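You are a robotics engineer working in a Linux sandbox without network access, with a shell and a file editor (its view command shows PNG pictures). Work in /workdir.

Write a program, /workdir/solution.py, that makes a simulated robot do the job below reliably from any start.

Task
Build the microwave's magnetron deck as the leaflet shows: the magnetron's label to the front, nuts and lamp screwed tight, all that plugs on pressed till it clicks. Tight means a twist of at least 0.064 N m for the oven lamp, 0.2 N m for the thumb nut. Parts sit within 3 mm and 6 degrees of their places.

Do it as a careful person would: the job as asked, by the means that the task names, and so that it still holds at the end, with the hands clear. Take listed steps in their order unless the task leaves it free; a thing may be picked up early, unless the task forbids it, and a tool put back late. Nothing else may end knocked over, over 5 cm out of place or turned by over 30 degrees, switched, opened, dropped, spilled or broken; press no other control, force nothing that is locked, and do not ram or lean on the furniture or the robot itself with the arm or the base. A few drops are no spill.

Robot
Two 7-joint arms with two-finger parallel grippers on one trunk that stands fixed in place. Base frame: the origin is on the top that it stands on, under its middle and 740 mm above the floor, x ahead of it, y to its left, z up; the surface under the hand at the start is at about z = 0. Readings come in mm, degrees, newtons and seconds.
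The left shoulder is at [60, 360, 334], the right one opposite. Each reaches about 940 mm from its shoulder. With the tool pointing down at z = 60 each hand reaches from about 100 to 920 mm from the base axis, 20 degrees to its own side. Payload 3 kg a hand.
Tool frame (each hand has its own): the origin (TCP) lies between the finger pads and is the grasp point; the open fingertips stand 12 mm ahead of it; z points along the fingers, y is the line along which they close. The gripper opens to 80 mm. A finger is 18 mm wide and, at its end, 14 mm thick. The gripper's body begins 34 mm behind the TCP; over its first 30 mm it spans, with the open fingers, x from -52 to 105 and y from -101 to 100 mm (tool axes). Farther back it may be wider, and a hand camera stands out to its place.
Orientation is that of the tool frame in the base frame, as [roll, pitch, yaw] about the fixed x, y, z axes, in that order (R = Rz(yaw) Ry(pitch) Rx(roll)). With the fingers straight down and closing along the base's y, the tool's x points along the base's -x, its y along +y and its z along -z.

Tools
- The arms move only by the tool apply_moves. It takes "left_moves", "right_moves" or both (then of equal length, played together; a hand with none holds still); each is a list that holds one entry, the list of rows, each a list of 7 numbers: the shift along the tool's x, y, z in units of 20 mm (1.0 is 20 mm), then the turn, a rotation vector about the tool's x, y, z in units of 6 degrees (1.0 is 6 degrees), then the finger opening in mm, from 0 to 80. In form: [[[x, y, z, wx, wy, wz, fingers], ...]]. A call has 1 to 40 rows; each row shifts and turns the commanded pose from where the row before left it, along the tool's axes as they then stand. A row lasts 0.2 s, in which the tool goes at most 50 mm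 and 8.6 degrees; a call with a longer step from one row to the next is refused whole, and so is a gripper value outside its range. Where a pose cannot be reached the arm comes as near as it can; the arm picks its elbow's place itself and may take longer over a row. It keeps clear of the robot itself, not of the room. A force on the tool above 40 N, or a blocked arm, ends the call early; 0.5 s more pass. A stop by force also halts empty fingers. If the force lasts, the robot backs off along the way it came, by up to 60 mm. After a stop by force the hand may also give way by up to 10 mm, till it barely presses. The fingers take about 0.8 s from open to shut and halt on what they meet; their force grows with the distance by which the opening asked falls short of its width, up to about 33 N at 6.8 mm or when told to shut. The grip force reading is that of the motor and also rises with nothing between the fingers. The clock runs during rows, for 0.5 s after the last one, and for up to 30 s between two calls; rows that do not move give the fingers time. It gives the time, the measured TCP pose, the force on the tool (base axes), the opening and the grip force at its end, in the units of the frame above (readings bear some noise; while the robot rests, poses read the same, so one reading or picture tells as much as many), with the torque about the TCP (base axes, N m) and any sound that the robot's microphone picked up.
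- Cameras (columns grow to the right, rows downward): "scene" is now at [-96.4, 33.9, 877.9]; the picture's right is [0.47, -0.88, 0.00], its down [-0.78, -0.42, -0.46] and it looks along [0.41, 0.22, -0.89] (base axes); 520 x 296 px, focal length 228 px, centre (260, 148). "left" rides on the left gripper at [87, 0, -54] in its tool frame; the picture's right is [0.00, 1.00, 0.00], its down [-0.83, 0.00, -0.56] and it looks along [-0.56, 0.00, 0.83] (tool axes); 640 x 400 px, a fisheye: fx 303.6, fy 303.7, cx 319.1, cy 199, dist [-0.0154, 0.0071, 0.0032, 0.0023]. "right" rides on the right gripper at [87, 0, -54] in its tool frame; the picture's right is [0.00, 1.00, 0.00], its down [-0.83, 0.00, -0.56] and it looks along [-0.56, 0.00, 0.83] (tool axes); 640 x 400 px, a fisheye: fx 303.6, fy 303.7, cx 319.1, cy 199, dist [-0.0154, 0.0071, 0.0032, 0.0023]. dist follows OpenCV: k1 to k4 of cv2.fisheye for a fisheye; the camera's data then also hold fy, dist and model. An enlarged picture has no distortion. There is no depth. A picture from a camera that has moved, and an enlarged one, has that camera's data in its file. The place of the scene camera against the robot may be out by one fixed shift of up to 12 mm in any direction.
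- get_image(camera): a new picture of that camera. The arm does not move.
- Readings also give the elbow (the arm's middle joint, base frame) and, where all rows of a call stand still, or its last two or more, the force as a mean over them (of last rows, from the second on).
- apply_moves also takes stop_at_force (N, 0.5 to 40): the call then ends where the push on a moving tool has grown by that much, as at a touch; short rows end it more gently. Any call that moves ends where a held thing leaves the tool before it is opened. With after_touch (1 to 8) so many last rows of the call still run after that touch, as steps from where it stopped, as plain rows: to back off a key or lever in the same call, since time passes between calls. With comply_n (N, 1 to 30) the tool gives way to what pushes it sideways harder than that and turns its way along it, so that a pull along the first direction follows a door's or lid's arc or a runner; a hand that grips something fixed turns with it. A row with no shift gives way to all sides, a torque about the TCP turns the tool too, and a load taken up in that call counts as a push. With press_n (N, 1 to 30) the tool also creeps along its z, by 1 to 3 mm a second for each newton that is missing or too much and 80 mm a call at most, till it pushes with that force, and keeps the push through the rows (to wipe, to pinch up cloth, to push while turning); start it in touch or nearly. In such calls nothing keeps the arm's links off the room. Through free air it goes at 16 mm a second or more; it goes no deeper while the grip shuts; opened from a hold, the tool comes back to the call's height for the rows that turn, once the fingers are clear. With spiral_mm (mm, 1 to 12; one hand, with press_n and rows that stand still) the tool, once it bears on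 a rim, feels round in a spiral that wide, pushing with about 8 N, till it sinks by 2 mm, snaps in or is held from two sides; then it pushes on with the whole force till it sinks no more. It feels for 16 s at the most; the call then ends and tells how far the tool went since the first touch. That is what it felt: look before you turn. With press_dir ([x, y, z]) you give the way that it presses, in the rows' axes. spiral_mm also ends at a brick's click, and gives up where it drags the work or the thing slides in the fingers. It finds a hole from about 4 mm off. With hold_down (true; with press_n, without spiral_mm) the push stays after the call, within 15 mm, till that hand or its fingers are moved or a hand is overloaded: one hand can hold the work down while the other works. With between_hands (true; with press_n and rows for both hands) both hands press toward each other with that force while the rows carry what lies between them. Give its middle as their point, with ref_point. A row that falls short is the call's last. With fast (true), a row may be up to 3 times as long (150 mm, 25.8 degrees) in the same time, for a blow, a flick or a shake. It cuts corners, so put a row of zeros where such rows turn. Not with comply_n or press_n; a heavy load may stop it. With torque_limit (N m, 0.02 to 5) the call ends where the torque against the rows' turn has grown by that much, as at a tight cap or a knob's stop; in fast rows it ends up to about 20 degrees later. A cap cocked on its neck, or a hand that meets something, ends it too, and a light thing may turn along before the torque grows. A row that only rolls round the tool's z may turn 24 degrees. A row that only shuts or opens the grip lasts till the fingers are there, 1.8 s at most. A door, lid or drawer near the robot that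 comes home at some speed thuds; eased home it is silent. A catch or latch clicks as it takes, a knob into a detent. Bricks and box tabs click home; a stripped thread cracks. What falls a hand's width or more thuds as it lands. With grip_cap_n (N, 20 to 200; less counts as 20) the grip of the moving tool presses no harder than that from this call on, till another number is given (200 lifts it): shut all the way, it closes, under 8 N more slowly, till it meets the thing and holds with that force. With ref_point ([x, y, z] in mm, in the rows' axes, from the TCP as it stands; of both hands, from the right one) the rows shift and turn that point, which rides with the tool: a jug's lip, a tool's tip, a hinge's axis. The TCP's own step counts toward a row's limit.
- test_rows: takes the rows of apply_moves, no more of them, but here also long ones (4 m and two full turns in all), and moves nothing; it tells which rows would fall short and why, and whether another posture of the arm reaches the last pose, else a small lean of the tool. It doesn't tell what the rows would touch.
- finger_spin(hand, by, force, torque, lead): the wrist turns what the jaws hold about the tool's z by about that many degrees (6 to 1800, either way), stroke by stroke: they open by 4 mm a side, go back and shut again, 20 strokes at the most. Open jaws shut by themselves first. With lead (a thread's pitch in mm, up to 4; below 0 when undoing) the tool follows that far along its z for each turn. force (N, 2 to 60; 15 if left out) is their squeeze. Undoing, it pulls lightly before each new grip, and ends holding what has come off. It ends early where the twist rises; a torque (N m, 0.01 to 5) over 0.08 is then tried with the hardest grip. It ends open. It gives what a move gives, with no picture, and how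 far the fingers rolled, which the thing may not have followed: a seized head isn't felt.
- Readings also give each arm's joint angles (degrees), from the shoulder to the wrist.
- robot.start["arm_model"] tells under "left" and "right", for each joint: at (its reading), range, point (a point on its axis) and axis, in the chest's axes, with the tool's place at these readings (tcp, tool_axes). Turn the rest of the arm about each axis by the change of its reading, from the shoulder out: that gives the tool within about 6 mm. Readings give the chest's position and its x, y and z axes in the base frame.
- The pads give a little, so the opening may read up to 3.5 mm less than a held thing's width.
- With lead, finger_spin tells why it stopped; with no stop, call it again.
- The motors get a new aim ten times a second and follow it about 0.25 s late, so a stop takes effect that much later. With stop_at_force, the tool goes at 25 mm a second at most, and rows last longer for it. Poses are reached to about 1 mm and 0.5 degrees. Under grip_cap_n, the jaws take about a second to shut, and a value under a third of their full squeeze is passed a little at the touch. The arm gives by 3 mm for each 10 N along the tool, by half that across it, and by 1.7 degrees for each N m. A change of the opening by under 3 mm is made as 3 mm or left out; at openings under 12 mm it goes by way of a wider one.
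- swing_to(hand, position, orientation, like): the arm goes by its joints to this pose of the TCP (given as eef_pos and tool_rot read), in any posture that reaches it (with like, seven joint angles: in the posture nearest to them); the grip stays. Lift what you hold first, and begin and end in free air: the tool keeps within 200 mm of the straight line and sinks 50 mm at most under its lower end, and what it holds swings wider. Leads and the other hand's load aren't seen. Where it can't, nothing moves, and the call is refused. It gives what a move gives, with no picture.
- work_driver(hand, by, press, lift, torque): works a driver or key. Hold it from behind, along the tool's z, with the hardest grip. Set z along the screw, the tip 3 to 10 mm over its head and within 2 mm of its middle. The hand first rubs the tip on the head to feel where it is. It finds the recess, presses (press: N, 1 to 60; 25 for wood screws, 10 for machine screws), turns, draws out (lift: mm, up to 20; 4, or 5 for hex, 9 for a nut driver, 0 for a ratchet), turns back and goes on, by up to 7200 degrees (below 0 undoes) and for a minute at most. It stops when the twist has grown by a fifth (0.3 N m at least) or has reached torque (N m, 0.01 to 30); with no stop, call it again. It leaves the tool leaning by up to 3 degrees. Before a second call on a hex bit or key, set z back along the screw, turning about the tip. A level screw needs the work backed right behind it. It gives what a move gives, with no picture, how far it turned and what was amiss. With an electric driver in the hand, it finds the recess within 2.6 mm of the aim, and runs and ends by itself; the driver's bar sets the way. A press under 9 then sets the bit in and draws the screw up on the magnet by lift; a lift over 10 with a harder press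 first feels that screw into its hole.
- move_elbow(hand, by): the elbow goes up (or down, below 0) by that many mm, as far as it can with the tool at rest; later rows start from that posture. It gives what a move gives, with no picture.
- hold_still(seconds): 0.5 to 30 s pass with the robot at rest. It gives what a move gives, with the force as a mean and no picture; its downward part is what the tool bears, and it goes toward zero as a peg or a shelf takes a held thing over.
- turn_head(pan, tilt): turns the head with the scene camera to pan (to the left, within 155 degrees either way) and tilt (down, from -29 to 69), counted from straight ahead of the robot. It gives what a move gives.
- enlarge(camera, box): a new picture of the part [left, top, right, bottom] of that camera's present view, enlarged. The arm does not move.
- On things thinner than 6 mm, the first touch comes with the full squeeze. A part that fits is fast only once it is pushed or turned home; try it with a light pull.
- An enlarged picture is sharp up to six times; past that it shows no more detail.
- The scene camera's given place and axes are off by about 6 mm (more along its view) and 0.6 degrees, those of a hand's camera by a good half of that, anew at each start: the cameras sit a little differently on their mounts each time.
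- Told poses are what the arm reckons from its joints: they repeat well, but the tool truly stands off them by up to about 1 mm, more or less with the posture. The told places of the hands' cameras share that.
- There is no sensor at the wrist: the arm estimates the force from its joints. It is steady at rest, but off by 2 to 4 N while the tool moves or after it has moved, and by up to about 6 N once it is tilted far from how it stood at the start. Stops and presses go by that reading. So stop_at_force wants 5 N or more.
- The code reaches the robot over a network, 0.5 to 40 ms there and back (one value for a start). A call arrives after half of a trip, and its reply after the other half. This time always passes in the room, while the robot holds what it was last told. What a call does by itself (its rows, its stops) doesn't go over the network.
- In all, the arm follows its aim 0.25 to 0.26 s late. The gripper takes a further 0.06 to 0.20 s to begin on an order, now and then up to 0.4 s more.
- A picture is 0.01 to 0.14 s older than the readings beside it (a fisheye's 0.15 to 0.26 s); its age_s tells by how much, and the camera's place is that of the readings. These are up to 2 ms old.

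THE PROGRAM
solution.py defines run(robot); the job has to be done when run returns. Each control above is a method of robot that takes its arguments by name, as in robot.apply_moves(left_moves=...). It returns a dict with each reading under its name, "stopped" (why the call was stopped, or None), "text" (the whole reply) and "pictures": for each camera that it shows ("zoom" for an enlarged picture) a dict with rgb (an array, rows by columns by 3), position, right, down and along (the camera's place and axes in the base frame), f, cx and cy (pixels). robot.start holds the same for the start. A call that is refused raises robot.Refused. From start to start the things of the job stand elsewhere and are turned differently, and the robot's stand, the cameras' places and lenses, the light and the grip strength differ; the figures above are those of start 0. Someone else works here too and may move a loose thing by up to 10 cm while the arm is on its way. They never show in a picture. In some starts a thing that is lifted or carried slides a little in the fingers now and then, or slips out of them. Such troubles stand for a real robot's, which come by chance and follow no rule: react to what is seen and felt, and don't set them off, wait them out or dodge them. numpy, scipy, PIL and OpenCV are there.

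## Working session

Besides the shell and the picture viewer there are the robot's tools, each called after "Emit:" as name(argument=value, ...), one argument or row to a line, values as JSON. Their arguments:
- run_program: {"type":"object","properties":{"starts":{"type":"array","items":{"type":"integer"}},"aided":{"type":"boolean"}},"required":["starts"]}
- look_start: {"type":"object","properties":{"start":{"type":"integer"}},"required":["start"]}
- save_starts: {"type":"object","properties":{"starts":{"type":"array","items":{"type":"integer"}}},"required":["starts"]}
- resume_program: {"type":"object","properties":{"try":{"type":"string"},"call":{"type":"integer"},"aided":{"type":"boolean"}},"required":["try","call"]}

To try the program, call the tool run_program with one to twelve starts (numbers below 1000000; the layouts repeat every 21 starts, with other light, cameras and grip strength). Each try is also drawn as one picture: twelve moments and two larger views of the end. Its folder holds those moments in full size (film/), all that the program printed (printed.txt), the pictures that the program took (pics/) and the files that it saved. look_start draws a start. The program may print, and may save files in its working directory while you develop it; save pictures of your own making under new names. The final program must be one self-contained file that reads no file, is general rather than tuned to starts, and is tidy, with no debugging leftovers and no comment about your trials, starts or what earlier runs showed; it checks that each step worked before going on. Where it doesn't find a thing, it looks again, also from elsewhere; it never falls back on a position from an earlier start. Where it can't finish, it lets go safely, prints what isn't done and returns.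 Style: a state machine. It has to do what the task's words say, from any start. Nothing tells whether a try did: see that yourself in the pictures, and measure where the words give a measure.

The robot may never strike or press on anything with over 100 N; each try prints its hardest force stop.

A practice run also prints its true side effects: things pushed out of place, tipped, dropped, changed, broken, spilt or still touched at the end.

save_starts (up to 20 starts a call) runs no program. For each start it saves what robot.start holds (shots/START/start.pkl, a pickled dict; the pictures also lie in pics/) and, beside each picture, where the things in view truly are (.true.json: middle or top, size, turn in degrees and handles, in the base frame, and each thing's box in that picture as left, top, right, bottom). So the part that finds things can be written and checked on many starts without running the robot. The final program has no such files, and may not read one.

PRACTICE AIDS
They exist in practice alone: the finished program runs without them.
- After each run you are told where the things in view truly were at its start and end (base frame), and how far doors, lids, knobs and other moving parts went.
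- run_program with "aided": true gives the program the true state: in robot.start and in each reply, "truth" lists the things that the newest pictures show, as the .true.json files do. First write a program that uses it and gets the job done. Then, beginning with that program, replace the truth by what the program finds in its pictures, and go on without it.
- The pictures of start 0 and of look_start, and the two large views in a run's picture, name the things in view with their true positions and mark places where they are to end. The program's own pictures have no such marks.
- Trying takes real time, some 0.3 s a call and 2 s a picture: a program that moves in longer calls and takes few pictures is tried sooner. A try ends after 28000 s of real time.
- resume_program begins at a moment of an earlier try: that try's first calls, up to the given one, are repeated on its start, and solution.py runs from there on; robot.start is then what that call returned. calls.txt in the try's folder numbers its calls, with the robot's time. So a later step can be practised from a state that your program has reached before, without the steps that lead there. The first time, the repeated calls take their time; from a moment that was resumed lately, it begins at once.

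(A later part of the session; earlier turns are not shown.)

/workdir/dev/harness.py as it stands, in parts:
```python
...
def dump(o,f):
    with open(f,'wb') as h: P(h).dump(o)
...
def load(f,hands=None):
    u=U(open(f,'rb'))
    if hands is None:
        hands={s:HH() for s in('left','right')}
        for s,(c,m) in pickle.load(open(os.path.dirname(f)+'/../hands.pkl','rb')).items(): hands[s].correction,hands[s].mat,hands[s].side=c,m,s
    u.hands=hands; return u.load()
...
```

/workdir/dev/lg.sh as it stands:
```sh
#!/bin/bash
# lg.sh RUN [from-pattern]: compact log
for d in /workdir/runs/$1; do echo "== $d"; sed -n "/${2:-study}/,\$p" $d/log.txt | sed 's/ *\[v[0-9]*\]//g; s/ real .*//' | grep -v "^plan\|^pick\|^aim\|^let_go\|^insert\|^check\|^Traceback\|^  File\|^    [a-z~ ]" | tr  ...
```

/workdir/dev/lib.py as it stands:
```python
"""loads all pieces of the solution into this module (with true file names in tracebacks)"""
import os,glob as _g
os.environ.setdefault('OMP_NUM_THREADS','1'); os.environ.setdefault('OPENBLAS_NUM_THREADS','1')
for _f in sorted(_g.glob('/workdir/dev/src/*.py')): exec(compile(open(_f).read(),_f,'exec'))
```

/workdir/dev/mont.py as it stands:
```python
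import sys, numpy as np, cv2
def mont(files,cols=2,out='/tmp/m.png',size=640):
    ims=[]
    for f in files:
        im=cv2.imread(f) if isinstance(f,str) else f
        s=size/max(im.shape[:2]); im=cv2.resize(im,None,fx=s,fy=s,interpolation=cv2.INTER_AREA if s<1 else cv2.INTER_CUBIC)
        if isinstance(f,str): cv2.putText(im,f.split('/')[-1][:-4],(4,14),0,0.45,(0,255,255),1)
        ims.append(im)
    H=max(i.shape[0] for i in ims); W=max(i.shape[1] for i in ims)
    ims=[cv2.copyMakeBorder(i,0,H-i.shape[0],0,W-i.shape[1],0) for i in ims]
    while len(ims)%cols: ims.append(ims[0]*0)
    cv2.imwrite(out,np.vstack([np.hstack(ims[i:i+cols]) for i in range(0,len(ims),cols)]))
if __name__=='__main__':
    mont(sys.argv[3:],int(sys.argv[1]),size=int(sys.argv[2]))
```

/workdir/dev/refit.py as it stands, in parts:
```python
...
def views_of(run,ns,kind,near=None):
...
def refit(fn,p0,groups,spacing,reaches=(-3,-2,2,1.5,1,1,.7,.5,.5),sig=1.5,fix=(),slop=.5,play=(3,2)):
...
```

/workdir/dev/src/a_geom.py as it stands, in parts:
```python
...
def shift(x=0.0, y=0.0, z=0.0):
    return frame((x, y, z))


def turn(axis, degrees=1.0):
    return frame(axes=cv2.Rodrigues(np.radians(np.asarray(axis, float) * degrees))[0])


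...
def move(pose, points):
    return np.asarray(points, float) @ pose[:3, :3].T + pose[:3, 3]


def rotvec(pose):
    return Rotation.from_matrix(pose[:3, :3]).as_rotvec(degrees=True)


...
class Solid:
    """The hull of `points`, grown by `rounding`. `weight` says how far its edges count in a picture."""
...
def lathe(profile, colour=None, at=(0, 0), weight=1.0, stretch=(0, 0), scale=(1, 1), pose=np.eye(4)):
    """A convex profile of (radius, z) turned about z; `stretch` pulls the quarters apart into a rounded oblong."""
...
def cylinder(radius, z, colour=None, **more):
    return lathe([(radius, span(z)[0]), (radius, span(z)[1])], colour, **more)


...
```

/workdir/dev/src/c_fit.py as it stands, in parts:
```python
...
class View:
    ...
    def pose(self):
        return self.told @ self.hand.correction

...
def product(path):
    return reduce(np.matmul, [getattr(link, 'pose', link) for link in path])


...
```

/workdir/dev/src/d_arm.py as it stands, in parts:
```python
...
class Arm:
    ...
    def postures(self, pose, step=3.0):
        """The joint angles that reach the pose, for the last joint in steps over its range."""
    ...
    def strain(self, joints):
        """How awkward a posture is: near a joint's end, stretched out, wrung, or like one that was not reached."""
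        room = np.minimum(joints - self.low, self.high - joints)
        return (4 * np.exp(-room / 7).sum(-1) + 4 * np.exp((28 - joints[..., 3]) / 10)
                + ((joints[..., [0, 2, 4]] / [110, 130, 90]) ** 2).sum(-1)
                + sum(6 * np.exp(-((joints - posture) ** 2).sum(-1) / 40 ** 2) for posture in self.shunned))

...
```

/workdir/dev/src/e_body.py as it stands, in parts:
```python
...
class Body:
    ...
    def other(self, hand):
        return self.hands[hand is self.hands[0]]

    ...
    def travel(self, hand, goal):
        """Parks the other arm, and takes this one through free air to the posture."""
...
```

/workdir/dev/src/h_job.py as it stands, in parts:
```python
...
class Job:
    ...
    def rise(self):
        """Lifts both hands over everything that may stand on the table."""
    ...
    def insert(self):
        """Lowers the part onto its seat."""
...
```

```bash
cd /workdir/dev; ./lg.sh 016_start13 "study 2" | head -16; ./lg.sh 016_start4 | head -12; ls ../runs/007_start2 | head -80 | tr '\n' ' '
```

```text
== /workdir/runs/016_start13
study 2 capacitor t=233.80
 study 0.39 [1.3 0.9] [ 163. -456. 46.]
 plan 9.4 right lean 45 width 31.5 direct True
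 track 0.53 0.39 [-0.69 0.92 -0.51] [1.3 0.2]
 track 0.54 0.41 [-0.03 0.02 0.22] [0.2 0.1]
 gripped 31.9 of 31.5 [0.62 0.3 ]
 in hand 0.40 [-0.36 -0.1 -0.56 0.04 -0.91 0.21]
 base 0.78 [ 0.6 0.65 -0.22] [ 0.06 -0.05 0.04]
 in hand 0.47 [-0.01 -0.17 -0.14 -0.16 -1.4 -0.03]
 base 0.78 [0.67 0.68 0.01] [ 0.05 -0.05 0.02]
 off [ 0.25 -0.25 25.1 ] [ 0.11 -0.11 0.2 ]
 down to 21.1 True [ 1.5 -2.4 -0.2] None
 pressed to 18.8 False [-0.8 3.1 15.8] None
 pressed to 12.8 False [-2. 12.1 23.6] None
 check 0.22 [-9.3 -4. 13.1] [-3.5 0.6 -0.2]
== /workdir/runs/016_start4
study 0 capacitor t=101.40
 study 0.40 [1. 0.5] [ 397. -349. 44.]
 plan 2.4 left lean 0 width 31.5 direct True
 track 0.53 0.39 [ 0.83 -0.12 -0.38] [0.9 0.3]
 track 0.35 0.37 [ 0.19 -0.21 -0.37] [0.5 0. ]
 gripped 31.8 of 31.5 [0.62 0.33]
 at [ 397.6 -348.1 121.4] [-1.6 -0.3 0.2]
SETBACK the hand was stopped on its way out
lib.Setback: the hand was stopped on its way out
end t=164.40
boot_0.pkl boot_0.png boot_180.pkl boot_180.png boot_270.pkl boot_270.png boot_None.pkl boot_None.png calls.txt capacitor_0.pkl capacitor_0.png capacitor_180.pkl capacitor_180.png capacitor_90.pkl capacitor_90.png capacitor_None.pkl capacitor_None.png cutout_0.pkl cutout_0.png cutout_180.pkl cutout_180.png cutout_270.pkl cutout_270.png cutout_90.pkl cutout_90.png cutout_None.pkl cutout_None.png duct_180.pkl duct_180.png duct_90.pkl duct_90.png duct_None.pkl duct_None.png film film.png fuse_0.pkl fuse_0.png fuse_180.pkl fuse_180.png fuse_270.pkl fuse_270.png fuse_None.pkl fuse_None.png gasket_270.pkl gasket_270.png gasket_None.pkl gasket_None.png grommet_0.pkl grommet_0.png grommet_180.pkl grommet_180.png grommet_270.pkl grommet_270.png grommet_90.pkl grommet_90.png grommet_None.pkl grommet_None.png lamp_180.pkl lamp_180.png lamp_270.pkl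 lamp_270.png lamp_90.pkl lamp_90.png lid_270.pkl lid_270.png lid_None.pkl lid_None.png log.txt magnetron_0.pkl magnetron_0.png magnetron_180.pkl magnetron_180.png magnetron_90.pkl magnetron_90.png magnetron_None.pkl magnetron_None.png motor_270.pkl motor_270.png motor_None.pkl motor_None.png 
```

```bash
cd /workdir/dev; cat > /tmp/r.py <<'E'
import sys; sys.path.insert(0,'/workdir/dev')
from refit import *
def fn(p): return [lathe([(p.r,0),(p.r,p.h-p.c),(p.r-p.c,p.h)],stretch=(p.a-p.r,p.b-p.r)),box(p.tl,p.tw,(p.h,p.top),'black',1.2)]
for r in (10,13):
  p=dict(r=r,a=24.8,b=15.8,h=79.6,c=.8,tl=28,tw=12,top=89.6)
  G=[views_of('016_start13',[35,36,37,38],CAPACITOR),views_of('016_start4',[19,20,21,22],CAPACITOR)]
  for g in G:
    yaw=np.degrees(np.arctan2(g[0][1,0],g[0][0,0])); m=move(g[0],[0,0,70]); g[0]=shift(m[0],m[1],0)@turn(Z,yaw); g.append(((1.5,1.5,.3),(.05,.05,1)))
  p,ims,_=refit(fn,p,G,1.5,reaches=(-2.5,-2,2,1.5,1,1,.7,.5,.5),slop=.6,fix=('c',),sig=2)
mont(ims,4,size=480)
E
python3 /tmp/r.py
```

```text
r=6.60 a=24.48 b=15.61 h=79.86 tl=27.81 tw=11.65 top=88.90
 agree [0.3  0.4  0.42 0.41 0.4  0.44 0.49 0.41]
  pose [ 162.6 -455.8    0. ] [  0.   -0.  -38.1]
  pose [ 3.975e+02 -3.486e+02  3.000e-01] [ -0.    0.  -47.2]
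r=13.01 a=24.72 b=15.71 h=79.84 tl=27.85 tw=11.81 top=88.51
 agree [0.33 0.43 0.51 0.5  0.53 0.39 0.52 0.34]
  pose [ 1.627e+02 -4.559e+02  2.000e-01] [ -0.    0.  -38.1]
  pose [ 3.979e+02 -3.491e+02  1.000e-01] [  0.   -0.  -47.2]
```

View /tmp/m.png

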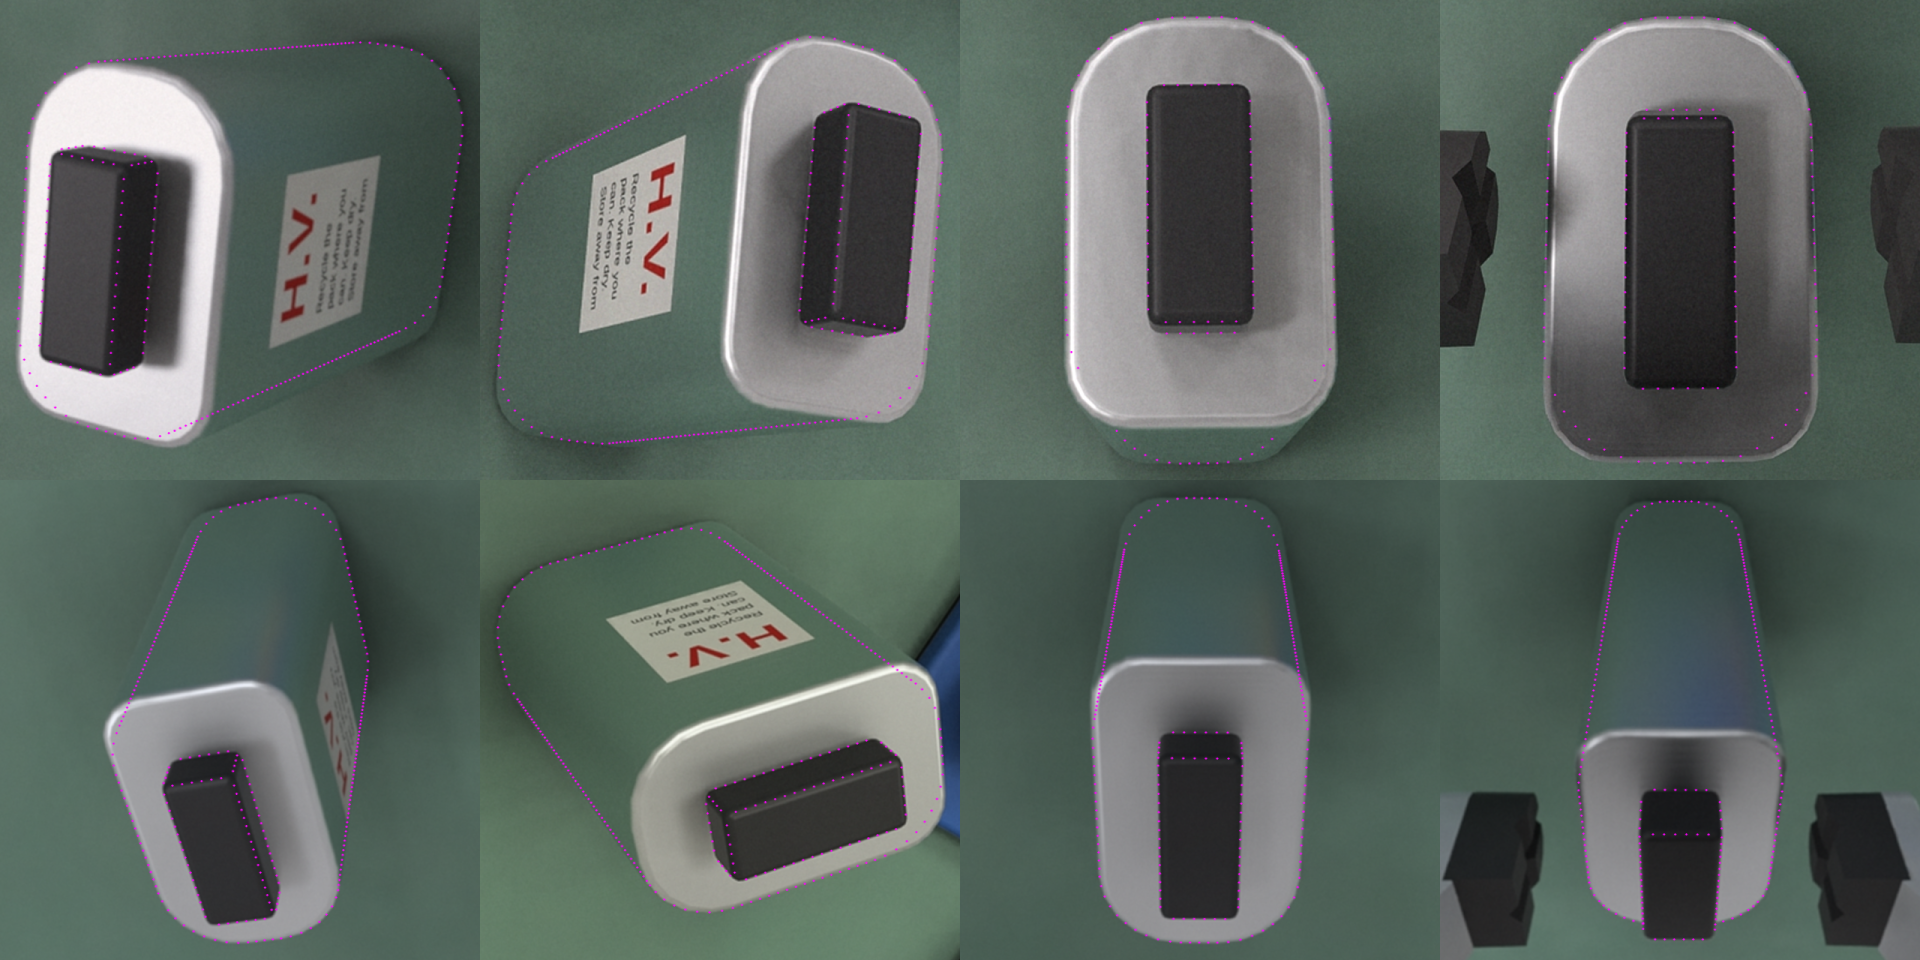

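```bash
cd /workdir/runs; ls 008_start2 008_start4 009_start8 | grep -v "pkl" | tr '\n' ' '; ls 00[2-6]_* | grep png | tr '\n' ' '; cat ../shots/0/pics/*scene*.true.json 2>/dev/null | python3 -c "
import json,sys
d=json.load(sys.stdin); 
for t in (d if isinstance(d,list) else d.get('things',d)): 
    if 'capac' in str(t) or 'deck' in str(t): print(t)"
```

```text
008_start2: calls.txt deck_left_0_-100_40.png deck_left_0_-45_55.png deck_left_0_0_45.png deck_left_0_180_89.png deck_left_0_45_55.png deck_left_1_-45_55.png deck_left_1_0_45.png deck_left_1_180_89.png deck_left_1_45_55.png deck_left_2_-45_55.png deck_left_2_0_45.png deck_left_2_100_40.png deck_left_2_180_89.png deck_left_2_45_55.png deck_left_3_180_89.png deck_right_0_0_45.png deck_right_0_180_89.png deck_right_1_0_45.png deck_right_1_180_89.png deck_right_2_0_45.png deck_right_2_100_40.png deck_right_2_180_89.png deck_right_3_180_89.png early_left_0_-100_40.png early_left_0_-45_55.png early_left_0_0_45.png early_left_0_180_89.png early_left_0_45_55.png film film.png log.txt own_left_0.png own_left_20.png own_left_40.png own_left_80.png own_right_0.png own_right_20.png own_right_40.png own_right_80.png pics printed.txt solution.py  008_start4: calls.txt deck_left_0_-100_40.png deck_left_0_-45_55.png deck_left_0_0_45.png deck_left_0_180_89.png deck_left_0_45_55.png deck_left_1_-100_40.png deck_left_1_-45_55.png deck_left_1_0_45.png deck_left_1_180_89.png deck_left_1_45_55.png deck_left_2_-45_55.png deck_left_2_0_45.png deck_left_2_180_89.png deck_left_2_45_55.png deck_left_3_180_89.png deck_right_0_-100_40.png deck_right_0_0_45.png deck_right_0_180_89.png deck_right_1_-100_40.png deck_right_1_0_45.png deck_right_1_180_89.png deck_right_2_0_45.png deck_right_2_180_89.png deck_right_3_180_89.png early_left_0_-100_40.png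 early_left_0_-45_55.png early_left_0_0_45.png early_left_0_180_89.png early_left_0_45_55.png film film.png log.txt own_left_0.png own_left_20.png own_left_40.png own_left_80.png own_right_0.png own_right_20.png own_right_40.png own_right_80.png pics printed.txt solution.py  009_start8: A_-110_50.png A_110_50.png A_180_50.png A_180_85.png B_-110_50.png B_110_50.png B_180_50.png B_180_85.png L1left.png L1right.png L2left.png L2right.png M_-110_50.png M_110_50.png M_180_85.png N_-110_50.png N_110_50.png N_180_85.png calls.txt film film.png mastleft.png mastright.png pics printed.txt solution.py film.png zr0.png zr1.png zr2.png zr3.png zr4.png zr5.png film.png film.png film.png g-90_80.png g0_10.png g0_80.png g45_80.png g90_10.png g90_40.png g90_80.png gwide.png own0.png own10.png own20.png own40.png own60.png own80.png {'name': 'magnetron deck', 'centre': [280.0, 250.0, 30.0], 'size': [430.0, 200.0, 59.0], 'yaw': -90.0, 'tilt': 0, 'foot_top_z': [0.0, 59.0], 'box': [219, 111, 315, 191]}
{'name': 'capacitor', 'centre': [582.0, -137.0, 45.0], 'size': [50.0, 32.0, 89.0], 'yaw': -12.0, 'tilt': 0, 'foot_top_z': [0.0, 89.0], 'box': [362, 117, 380, 136]}
```

```bash
cd /workdir/runs; python3 - <<'E'
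import cv2,glob
for f in ['009_start8/L1left.png','009_start8/L1right.png','009_start8/L2left.png','009_start8/L2right.png']+sorted(glob.glob('00[2-6]_*/zr*.png')): print(f,cv2.imread(f).shape)
E
cd ../dev; python3 mont.py 4 480 ../runs/00[2-6]_*/zr*.png ../runs/008_start2/deck_right_2_180_89.png ../runs/008_start2/deck_right_2_0_45.png
```

```text
009_start8/L1left.png (640, 640, 3)
009_start8/L1right.png (640, 640, 3)
009_start8/L2left.png (640, 640, 3)
009_start8/L2right.png (640, 640, 3)
003_start0/zr0.png (640, 640, 3)
003_start0/zr1.png (640, 640, 3)
003_start0/zr2.png (640, 640, 3)
003_start0/zr3.png (640, 640, 3)
003_start0/zr4.png (640, 640, 3)
003_start0/zr5.png (640, 640, 3)
```

View /tmp/m.png

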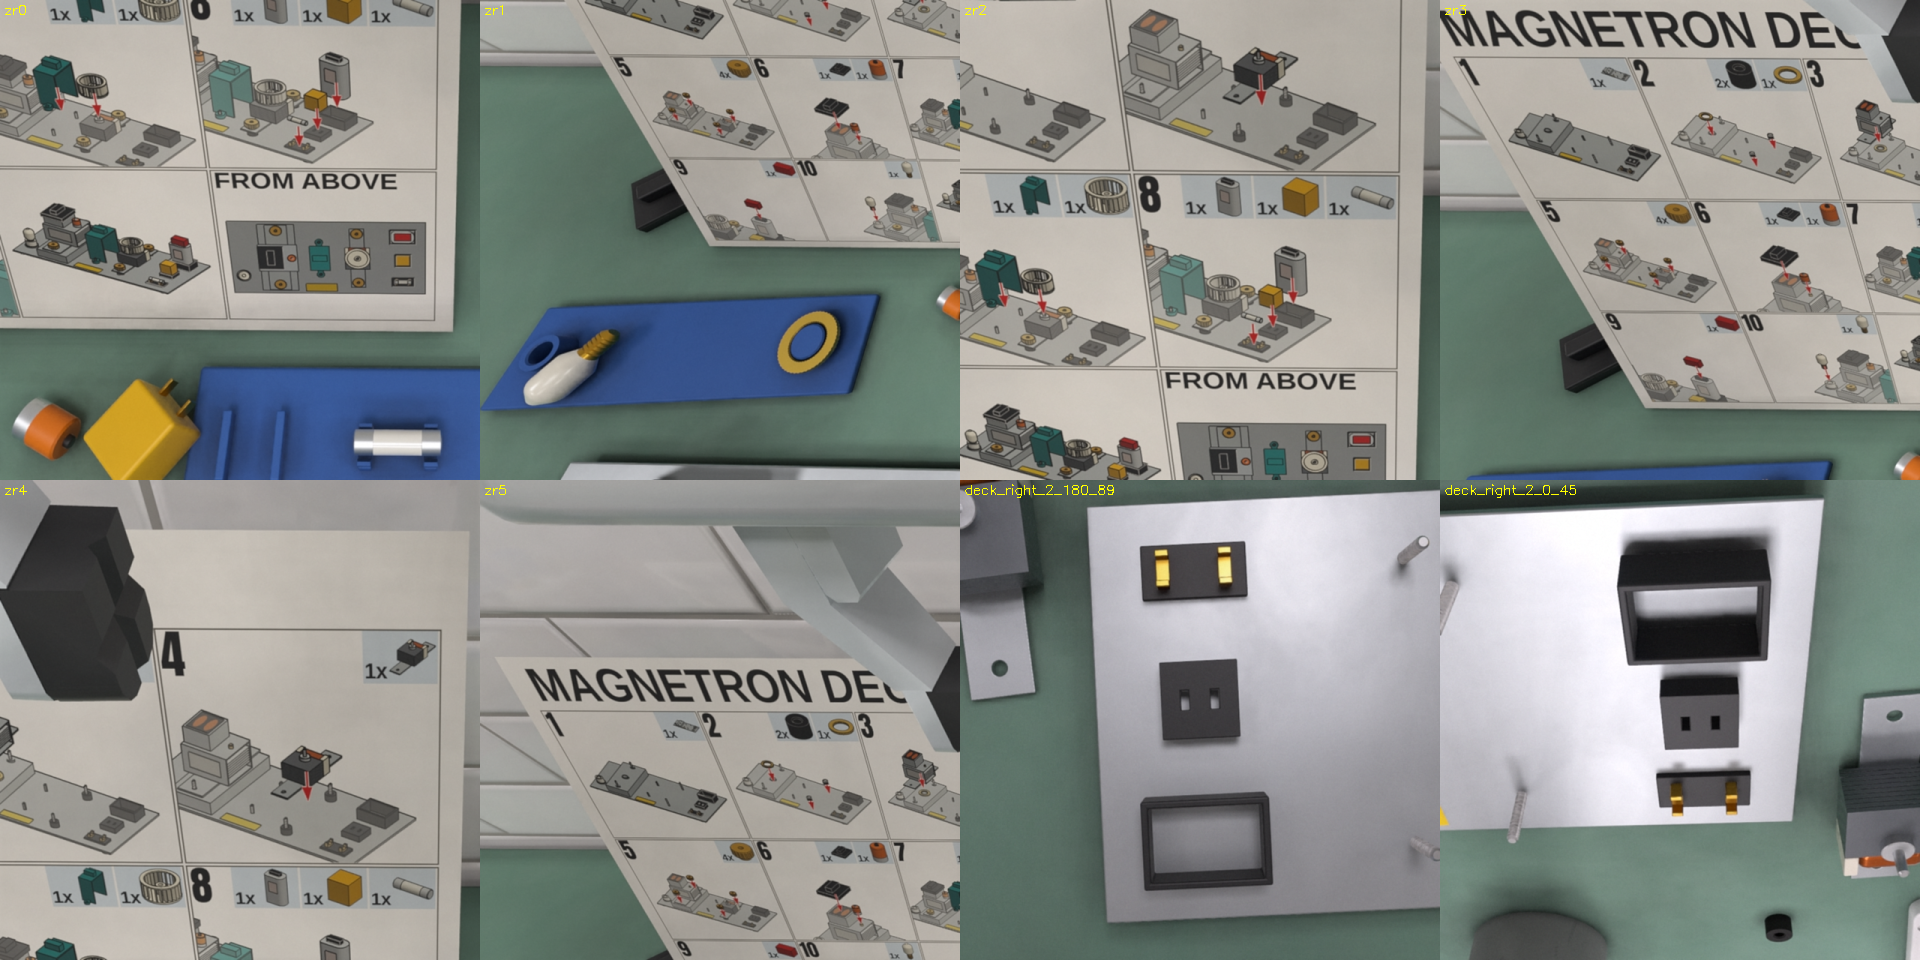

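```bash
cd /workdir/dev; python3 - <<'E'
import cv2,glob,pickle,numpy as np
from data import *
im=cv2.imread('../runs/003_start0/zr0.png'); a=cv2.resize(im[290:345,505:570],(650,550),interpolation=cv2.INTER_CUBIC); b=cv2.resize(im[55:135,410:480],(481,550),interpolation=cv2.INTER_CUBIC)
im=cv2.imread('../runs/003_start0/zr2.png'); c=cv2.resize(im[560:615,505:570],(650,550),interpolation=cv2.INTER_CUBIC)
cv2.imwrite('/tmp/m.png',np.hstack([a,b,c]))
from harness import load
for k,run,n in((13,'016_start13',37),(4,'016_start4',21)):
    t=[t for t in pickle.load(open(sorted(glob.glob(f'/workdir/shots/{k}/start.pkl'))[-1],'rb')).get('truth',[]) if t['name']=='capacitor'] if glob.glob(f'/workdir/shots/{k}/start.pkl') else None
    v,th=load(f'../runs/{run}/v/{n}.pkl'); print(k,t,'picture up direction yaw',np.degrees(np.arctan2(-v.pose[1,1],-v.pose[0,1])).round())
    for f in glob.glob(f'/workdir/shots/{k}/pics/*.true.json'):
        d=json.load(open(f)); print([ (t['centre'],t['yaw']) for t in (d if isinstance(d,list) else d.get('things')) if t['name']=='capacitor'])
E
```

```text
13 [] picture up direction yaw 141.0
[]
[]
[]
4 [] picture up direction yaw 133.0
[([398.0, -349.0, 45.0], -47.0)]
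[([398.0, -349.0, 45.0], -47.0)]
[([398.0, -349.0, 45.0], -47.0)]
```

View /tmp/m.png

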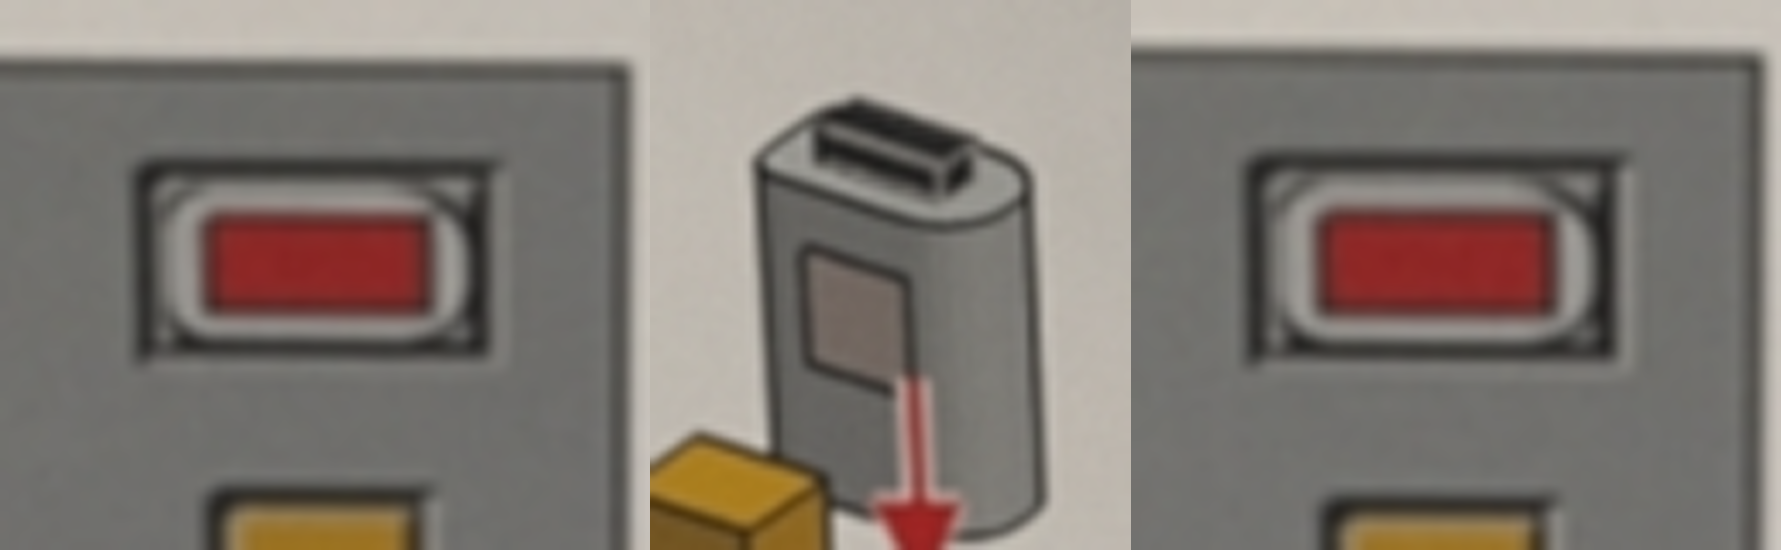

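```bash
cd /workdir/dev; cat > /tmp/r.py <<'E'
import sys; sys.path.insert(0,'/workdir/dev')
from refit import *
def joined(*solids): return Solid(np.vstack([s.points for s in solids]),solids[0].colour,coarse=np.vstack([s.corners for s in solids]))
def fn(p): return [joined(cylinder(p.r,(0,p.h),at=(p.a-p.r,0),stretch=(0,p.b-p.r)),cylinder(p.r2,(0,p.h),at=(p.r2-p.a2,0),stretch=(0,p.b+1e-3-p.r2))),box(p.tl,p.tw,(p.h,p.top),'black',1.2),
   *[box((p.l0,p.l1),.8,(p.z0,p.z1),at=(0,(p.lb-.4)*s)) for s in BOTH]]
p=dict(r=13.5,r2=7,a=24.8,a2=24.8,b=15.8,h=79.6,tl=28,tw=12,top=89.6,l0=-12,l1=12,z0=35,z1=64,lb=15.95)
G=[views_of('016_start13',[35,36,37,38],CAPACITOR),views_of('016_start4',[19,20,21,22],CAPACITOR)]
for g,yaw in zip(G,(141.9,-47.2)):
    m=move(g[0],[0,0,70]); g[0]=shift(m[0],m[1],0)@turn(Z,yaw); g.append(((1.5,1.5,.3),(.05,.05,1)))
p,ims,_=refit(fn,p,G,1.5,reaches=(-2.5,-2,2.5,2,1.5,1,1,.7,.5,.5),slop=.6,fix=('lb',),sig=2)
mont(ims,4,size=480)
E
python3 /tmp/r.py
```

```text
r=13.35 r2=7.54 a=24.94 a2=24.79 b=15.79 h=78.30 tl=27.76 tw=11.84 top=88.25 l0=-12.26 l1=12.04 z0=33.26 z1=63.56
 agree [0.48 0.44 0.6  0.57 0.41 0.47 0.57 0.46]
  pose [ 1.627e+02 -4.559e+02  2.000e-01] [ -0.   -0.  141.9]
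  pose [ 397.8 -349.     0.4] [ -0.   -0.  -47.3]
```

View /tmp/m.png

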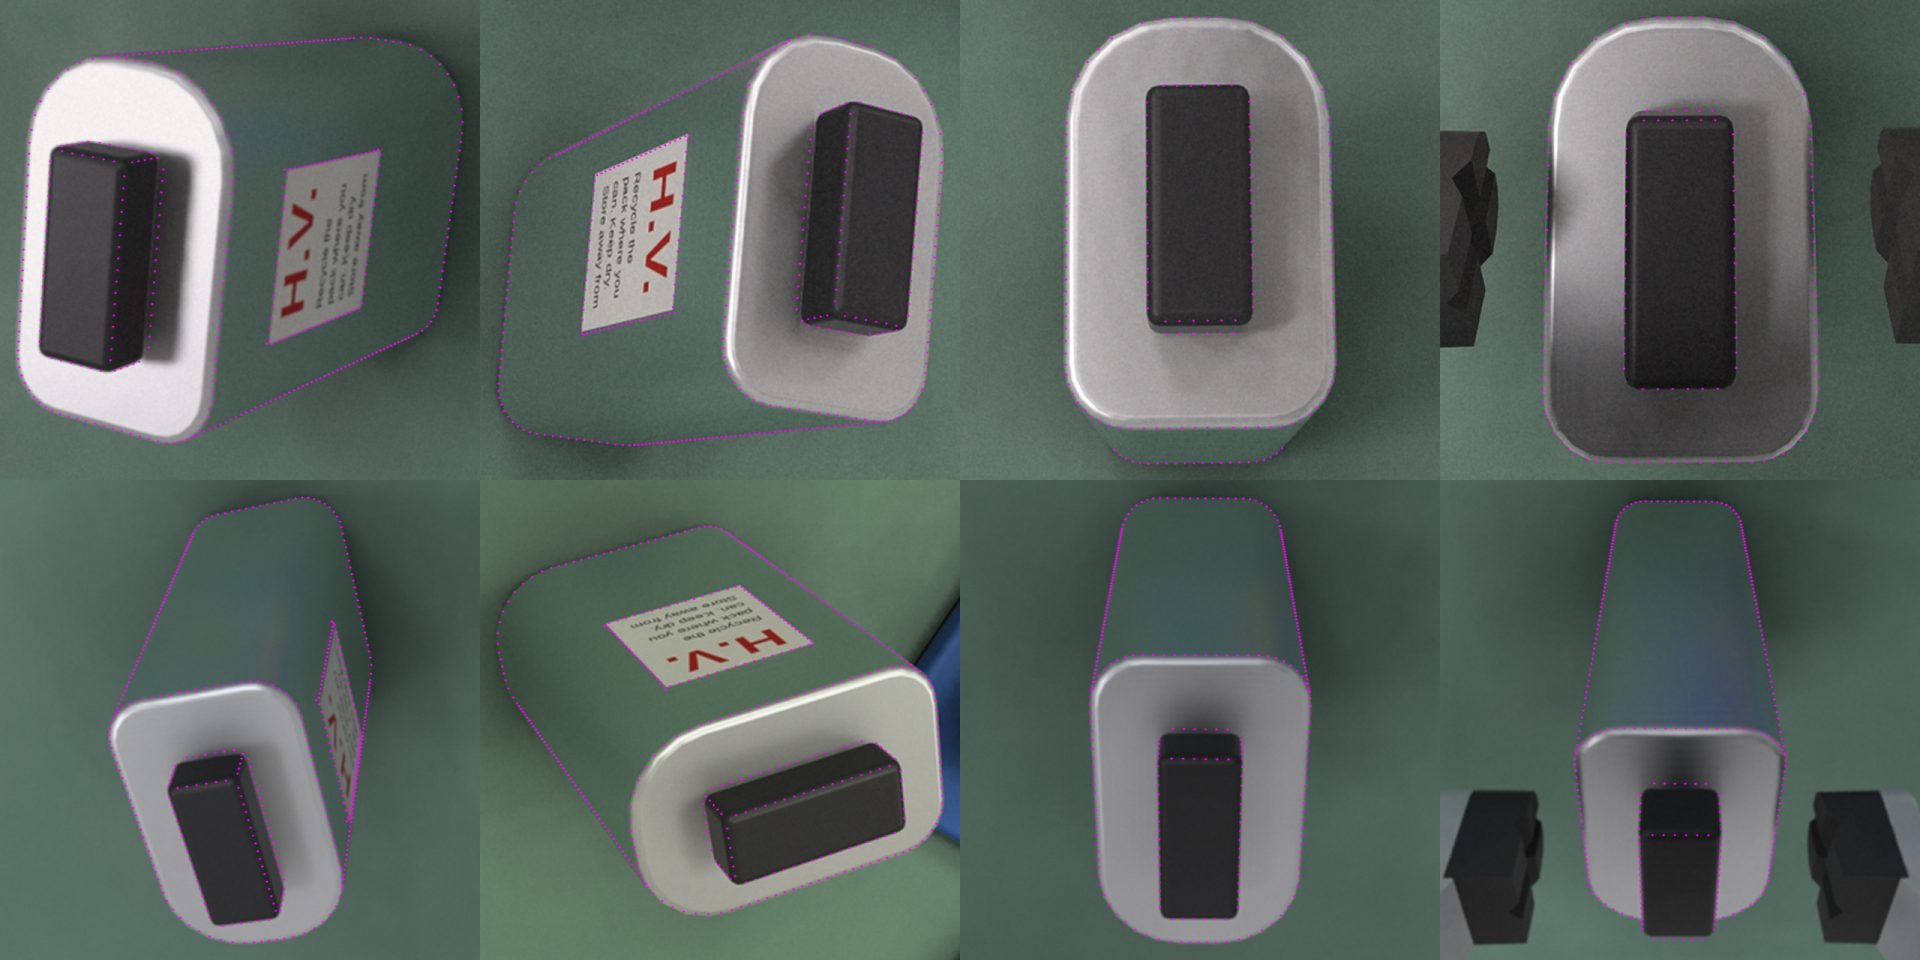

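```bash
cd /workdir/runs; sed 's/ *\[v[0-9]*\]//g' 016_start5/log.txt | grep " z \|seen" | cut -c1-135 | head -32; grep -l test_rows */calls.txt; grep -h -i -A3 "row" 005_start0/printed.txt 004_start0/printed.txt 006_start0/printed.txt 2>/dev/null | cut -c1-400 | head -12; cat 016_start13/printed.txt | head -5
```

```text
   seen 0.60 height 11.66
   z 64.60 yaw -135.1 open 37.4 [-0.1 -1.7  2.2] [ 0.16  0.13 -0.05] t 196.2 ['fingers rolled: 30.0', 'strokes: 1'] ['fingers rolled', 
   seen 0.47 height 11.51
   z 63.50 yaw -135.1 open 37.4 [-0.8  0.2  0.8] [-0.13  0.13  0.04] t 213.6 ['fingers rolled: 120.0', 'strokes: 3'] ['fingers rolled',
   seen 0.51 height 10.39
   z 60.60 yaw -135.7 open 37.6 [ 1.   1.1 -0.2] [-0.19  0.21  0.04] t 243.6 ['fingers rolled: 360.0', 'strokes: 4'] ['fingers rolled',
   seen 0.49 height 7.72
   z 57.20 yaw -100.6 open 37.4 [-1.5  0.6  1.5] [-0.19 -0.12  0.02] t 292.1 ['fingers rolled: 556.0', 'strokes: 6', 'stopped: the twis
   seen 0.15 height 8.27
   z 57.20 yaw -102.4 open 37.4 [-1.2 -0.1  1.4] [-0.12 -0.03  0.13] t 305.2 ['fingers rolled: 2.0', 'strokes: 2', 'stopped: the twist 
   seen 0.14 height 8.03
   z 57.20 yaw -104.9 open 37.4 [ 0.4 -0.5  1.6] [-0.1   0.14  0.22] t 318.2 ['fingers rolled: 2.0', 'strokes: 2', 'stopped: the twist 
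   seen 0.16 height 7.93
   z 57.30 yaw -105.7 open 37.4 [ 0.  -0.3 -0.2] [-0.07 -0.05  0.19] t 331.2 ['fingers rolled: 0.0', 'strokes: 2', 'stopped: the twist 
   seen 0.16 height 7.85
   z 57.30 yaw -110.1 open 23.6 [-1.1  0.2  0.9] [-0.09 -0.07  0.27] t 335.2 [] []
   z 57.40 yaw -114.8 open 23.6 [ 0.  -1.3 -1.3] [ 0.02 -0.26  0.29] t 336.5 [] []
   z 57.50 yaw -120.1 open 23.6 [-2.5  0.7  0.9] [-0.27 -0.22  0.36] t 337.8 [] []
   z 57.50 yaw -125.0 open 23.6 [-0.6 -0.5  0.6] [-0.15 -0.21  0.4 ] t 339.2 [] []
   z 57.60 yaw -130.0 open 23.6 [-1.9  1.9  0.9] [-0.37 -0.27  0.27] t 340.5 [] []
   z 57.60 yaw -135.0 open 23.6 [-0.6 -0.5  0.3] [-0.05 -0.06  0.19] t 341.8 [] []
   z 57.70 yaw -139.9 open 23.4 [-3.4 -0.5  2. ] [-0.13 -0.13  0.28] t 343.1 [] []
   z 57.70 yaw -145.0 open 23.4 [-2.2  0.   1.5] [-0.09 -0.24  0.29] t 344.5 [] []
   z 57.70 yaw -150.0 open 23.4 [-2.3  0.4  0.8] [-0.09 -0.13  0.19] t 345.8 [] []
   z 57.80 yaw -154.8 open 23.4 [-4.7 -1.7  0.5] [ 0.09 -0.11  0.21] t 347.1 [] []
   z 57.80 yaw -159.8 open 23.4 [-0.5 -0.2  1.2] [0.02 0.13 0.22] t 348.4 [] []
   z 57.80 yaw -164.9 open 23.4 [-0.6 -0.5  1.1] [0.01 0.1  0.15] t 349.8 [] []
   seen 0.57 height 3.15
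touch 0 0 z 53.10 model 40.77 [ 0.7 -0.3  1.8]
touch 20 0 z 53.10 model 40.77 [ 0.7 -0.3  1.7]
touch -20 0 z 53.10 model 40.77 [ 0.7 -0.3  1.7]
touch -30 0 z 53.10 model 40.77 [ 0.7 -0.2  1.7]
003_start0/calls.txt
```

```bash
cd /workdir/runs; grep -i -B1 -A1 "row" 003_start0/printed.txt | cut -c1-700 | head -12; grep -h "out of reach" */texts.txt | cut -c1-520 | head -3; grep -h "REFUSED" */texts.txt | sed 's/{.*}//' | cut -c1-300 | head -4; grep -h "left the tool\|heard" */texts.txt | cut -c1-260 | sed -n '1p;$p'
```

```text
head pan, tilt: [28.1, 62.5] dict_keys(['stopped', 'text', 'time_s', 'left_eef_pos', 'left_tool_rot', 'left_force', 'left_torque', 'left_opening', 'left_gripper_force', 'left_joint angles', 'left_elbow', 'right_eef_pos', 'right_tool_rot', 'right_force', 'right_torque', 'right_opening', 'right_gripper_force', 'right_joint angles', 'right_elbow', "left joints allow a turn about the tool's z of", 'chest position', 'chest axes', 'head pan, tilt', 'truth', 'pictures']) dict_keys([])
10.187360763549805 {'stopped': None, 'text': 'every row is in reach', 'every row is in reach': '', 'truth': [{'name': 'magnetron deck', 'centre': [280.0, 250.0, 30.0], 'size': [430.0, 200.0, 59.0], 'yaw': -90.0, 'tilt': 0, 'foot_top_z': [0.0, 59.0]}, {'name': 'mesh gasket', 'centre': [455.0, 326.0, 19.0], 'size': [41.0, 41.0, 4.0], 'yaw': -87.0, 'tilt': 0, 'foot_top_z': [17.0, 21.0]}, {'name': 'magnetron', 'centre': [211.0, 543.0, 65.0], 'size': [86.0, 180.0, 105.0], 'yaw': -88.0, 'tilt': 0, 'foot_top_z': [12.0, 117.0]}, {'name': 'fan motor', 'centre': [304.0, -23.0, 27.0], 'size': [54.0, 164.0, 53.0], 'yaw': -85.0, 'tilt': 0, 'foot_top_z': [0.0, 53.0]}, {'name': 'air duct', 'centre': [344.0
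10.985323905944824 {'stopped': None, 'text': 'time_s: 3.1\nleft_eef_pos: [433.2, 511.2, 324.5]\nleft_tool_rot: [-180.0, -0.1, 179.9]\nleft_force: [2.4, 0.3, -1.3]\nleft_mean force: [2.47, 0.17, -1.28]\nleft_torque: [0.01, 0.15, -0.08]\nleft_opening: 79.9\nleft_gripper_force: 0.1\nleft_joint angles: [-22.0, -24.8, -0.1, 145.3, 0.0, 59.6, -22.1]\nleft_elbow: [5.9, 338.1, 654.8]\nright_eef_pos: [512.3, 50.4, 351.6]\nright_tool_rot: [180.0, 0.0, 180.0]\nright_force: [-0.3, 0.1, -0.1]\nright_mean force: [-0.2, 0.17, -0.17]\nright_torque: [0.0, -0.03, 0.01]\nright_opening: 79.9\nright_gripper_force: 0.0\nright_joint angles: [37.8, 10.2, 4.8, 102.5, -0.9, 67.3, 42.8]\nright_elbow: [163.8, -270.9, 6
371.50 apply_moves {} | left hand out of reach, approached as far as the arm can: row 3 (row 3: the arm would meet the robot's body; short by 18.0 mm and 0.0 degrees)
384.20 apply_moves {} | left hand out of reach, approached as far as the arm can: row 1 (row 1: the arm would meet the robot's body; short by 18.0 mm and 0.0 degrees)
384.90 apply_moves {} | left hand out of reach, approached as far as the arm can: row 1 (row 1: the arm would meet the robot's body; short by 6.0 mm and 7.0 degrees)
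REFUSED swing_to  swing_to was refused: it found no way there; nothing moved
REFUSED swing_to  swing_to was refused: it found no way there; nothing moved
REFUSED swing_to  swing_to was refused: it found no way there; nothing moved
REFUSED swing_to  swing_to was refused: it found no way there; nothing moved
336.00 apply_moves {'press_n': 20, 'press_dir': [-0.27395921869243245, 0.0067141664212655855, 0.961717872591905]} | heard: snap
164.40 apply_moves {} | stopped in row 5 (left hand): the held thing left the tool; the commanded pose is now the measured one
```

```bash
cd /workdir; cat > solution.py <<'E'
import sys,os,pickle,re; sys.path.insert(0,'/workdir/dev')
from lib import *
def row(a,b):
    c=inv(a)@b; return [*(c[:3,3]/20).tolist(),*(rotvec(c)/6).tolist(),80.0]
def run(robot):
    j=Job(robot); b=j.body; j.rise(); out=[]
    for h in b.hands:
        b.travel(h,np.array([0,-10,0,110,0,60,-45.])) if h.side=='left' else None
        if h.side=='right':
            ps=h.arm.postures(shift(350,200,350)@DOWN); b.travel(h,ps[np.argmin(h.arm.strain(ps))])
        for y,lean,yaw in itertools.product((345,390),(-16,0,16),range(0,360,30)):
            R=turn(Z,yaw)@DOWN@turn(Y,lean); poses=[h.pose,shift(330,y,200)@R]+[shift(x,y,64)@R for x in range(330,120,-6)]
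            r=robot.test_rows(**{h.side+'_moves':[[row(p,q) for p,q in zip(poses,poses[1:])]]})
            out.append((h.side,y,lean,yaw,r['text'].split('\ntruth')[0],h.joints.copy(),b.other(h).joints.copy()))
    pickle.dump(out,open('probe.pkl','wb'))
E
```

```text
(no output)
```

Emit:
run_program(
  starts=[3],
  aided=true,
)

```text
start 3: the program ran to its end; ended at 27 s after 155 calls; force stops 0; side effects: none; picture: runs/019_start3/film.png
truly, at the start (base frame, mm): magnetron deck middle [306.0, 275.0, 30.0], turned -91.0 degrees; mesh gasket middle [480.0, 365.0, 19.0], turned -89.0 degrees; magnetron middle [321.0, 594.0, 65.0], turned -100.0 degrees; fan motor middle [119.0, 80.0, 27.0], turned 6.0 degrees; air duct middle [327.0, 767.0, 50.0], turned 160.0 degrees; capacitor middle [495.0, -55.0, 53.0], turned -121.0 degrees; rubber grommet middle [573.0, -139.0, 6.0], turned 40.0 degrees; thumb nut middle [296.0, -109.0, 16.0], turned -91.0 degrees; thumb nut middle [295.0, -165.0, 16.0], turned -91.0 degrees; thumb nut middle [356.0, -110.0, 16.0], turned -91.0 degrees; thumb nut middle [355.0, -166.0, 16.0], turned -91.0 degrees; thermal cutout middle [447.0, 200.0, 10.0], turned 82.0 degrees; filter box lid middle [467.0, 616.0, 17.0], turned 2.0 degrees; cartridge fuse middle [479.0, 65.0, 21.0], turned -90.0 degrees; power relay middle [429.0, -131.0, 14.0], turned -54.0 degrees; terminal boot middle [640.0, -58.0, 10.0], turned 43.0 degrees
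truly, at the end (base frame, mm): magnetron deck middle [306.0, 275.0, 30.0], turned -91.0 degrees; mesh gasket middle [480.0, 365.0, 19.0], turned -89.0 degrees; magnetron middle [321.0, 594.0, 65.0], turned -100.0 degrees; fan motor middle [119.0, 80.0, 27.0], turned 6.0 degrees; air duct middle [327.0, 767.0, 50.0], turned 160.0 degrees; capacitor middle [495.0, -55.0, 53.0], turned -121.0 degrees; rubber grommet middle [269.0, -253.0, 6.0], turned -25.0 degrees; rubber grommet middle [573.0, -139.0, 6.0], turned 40.0 degrees; thumb nut middle [296.0, -109.0, 16.0], turned -91.0 degrees; thumb nut middle [295.0, -165.0, 16.0], turned -91.0 degrees; thumb nut middle [356.0, -110.0, 16.0], turned -91.0 degrees; thumb nut middle [355.0, -166.0, 16.0], turned -91.0 degrees; thermal cutout middle [447.0, 200.0, 10.0], turned 82.0 degrees; filter box lid middle [467.0, 616.0, 17.0], turned 2.0 degrees; blower wheel middle [82.0, 553.0, 14.0], turned -27.0 degrees; cartridge fuse middle [479.0, 65.0, 21.0], turned -90.0 degrees
```

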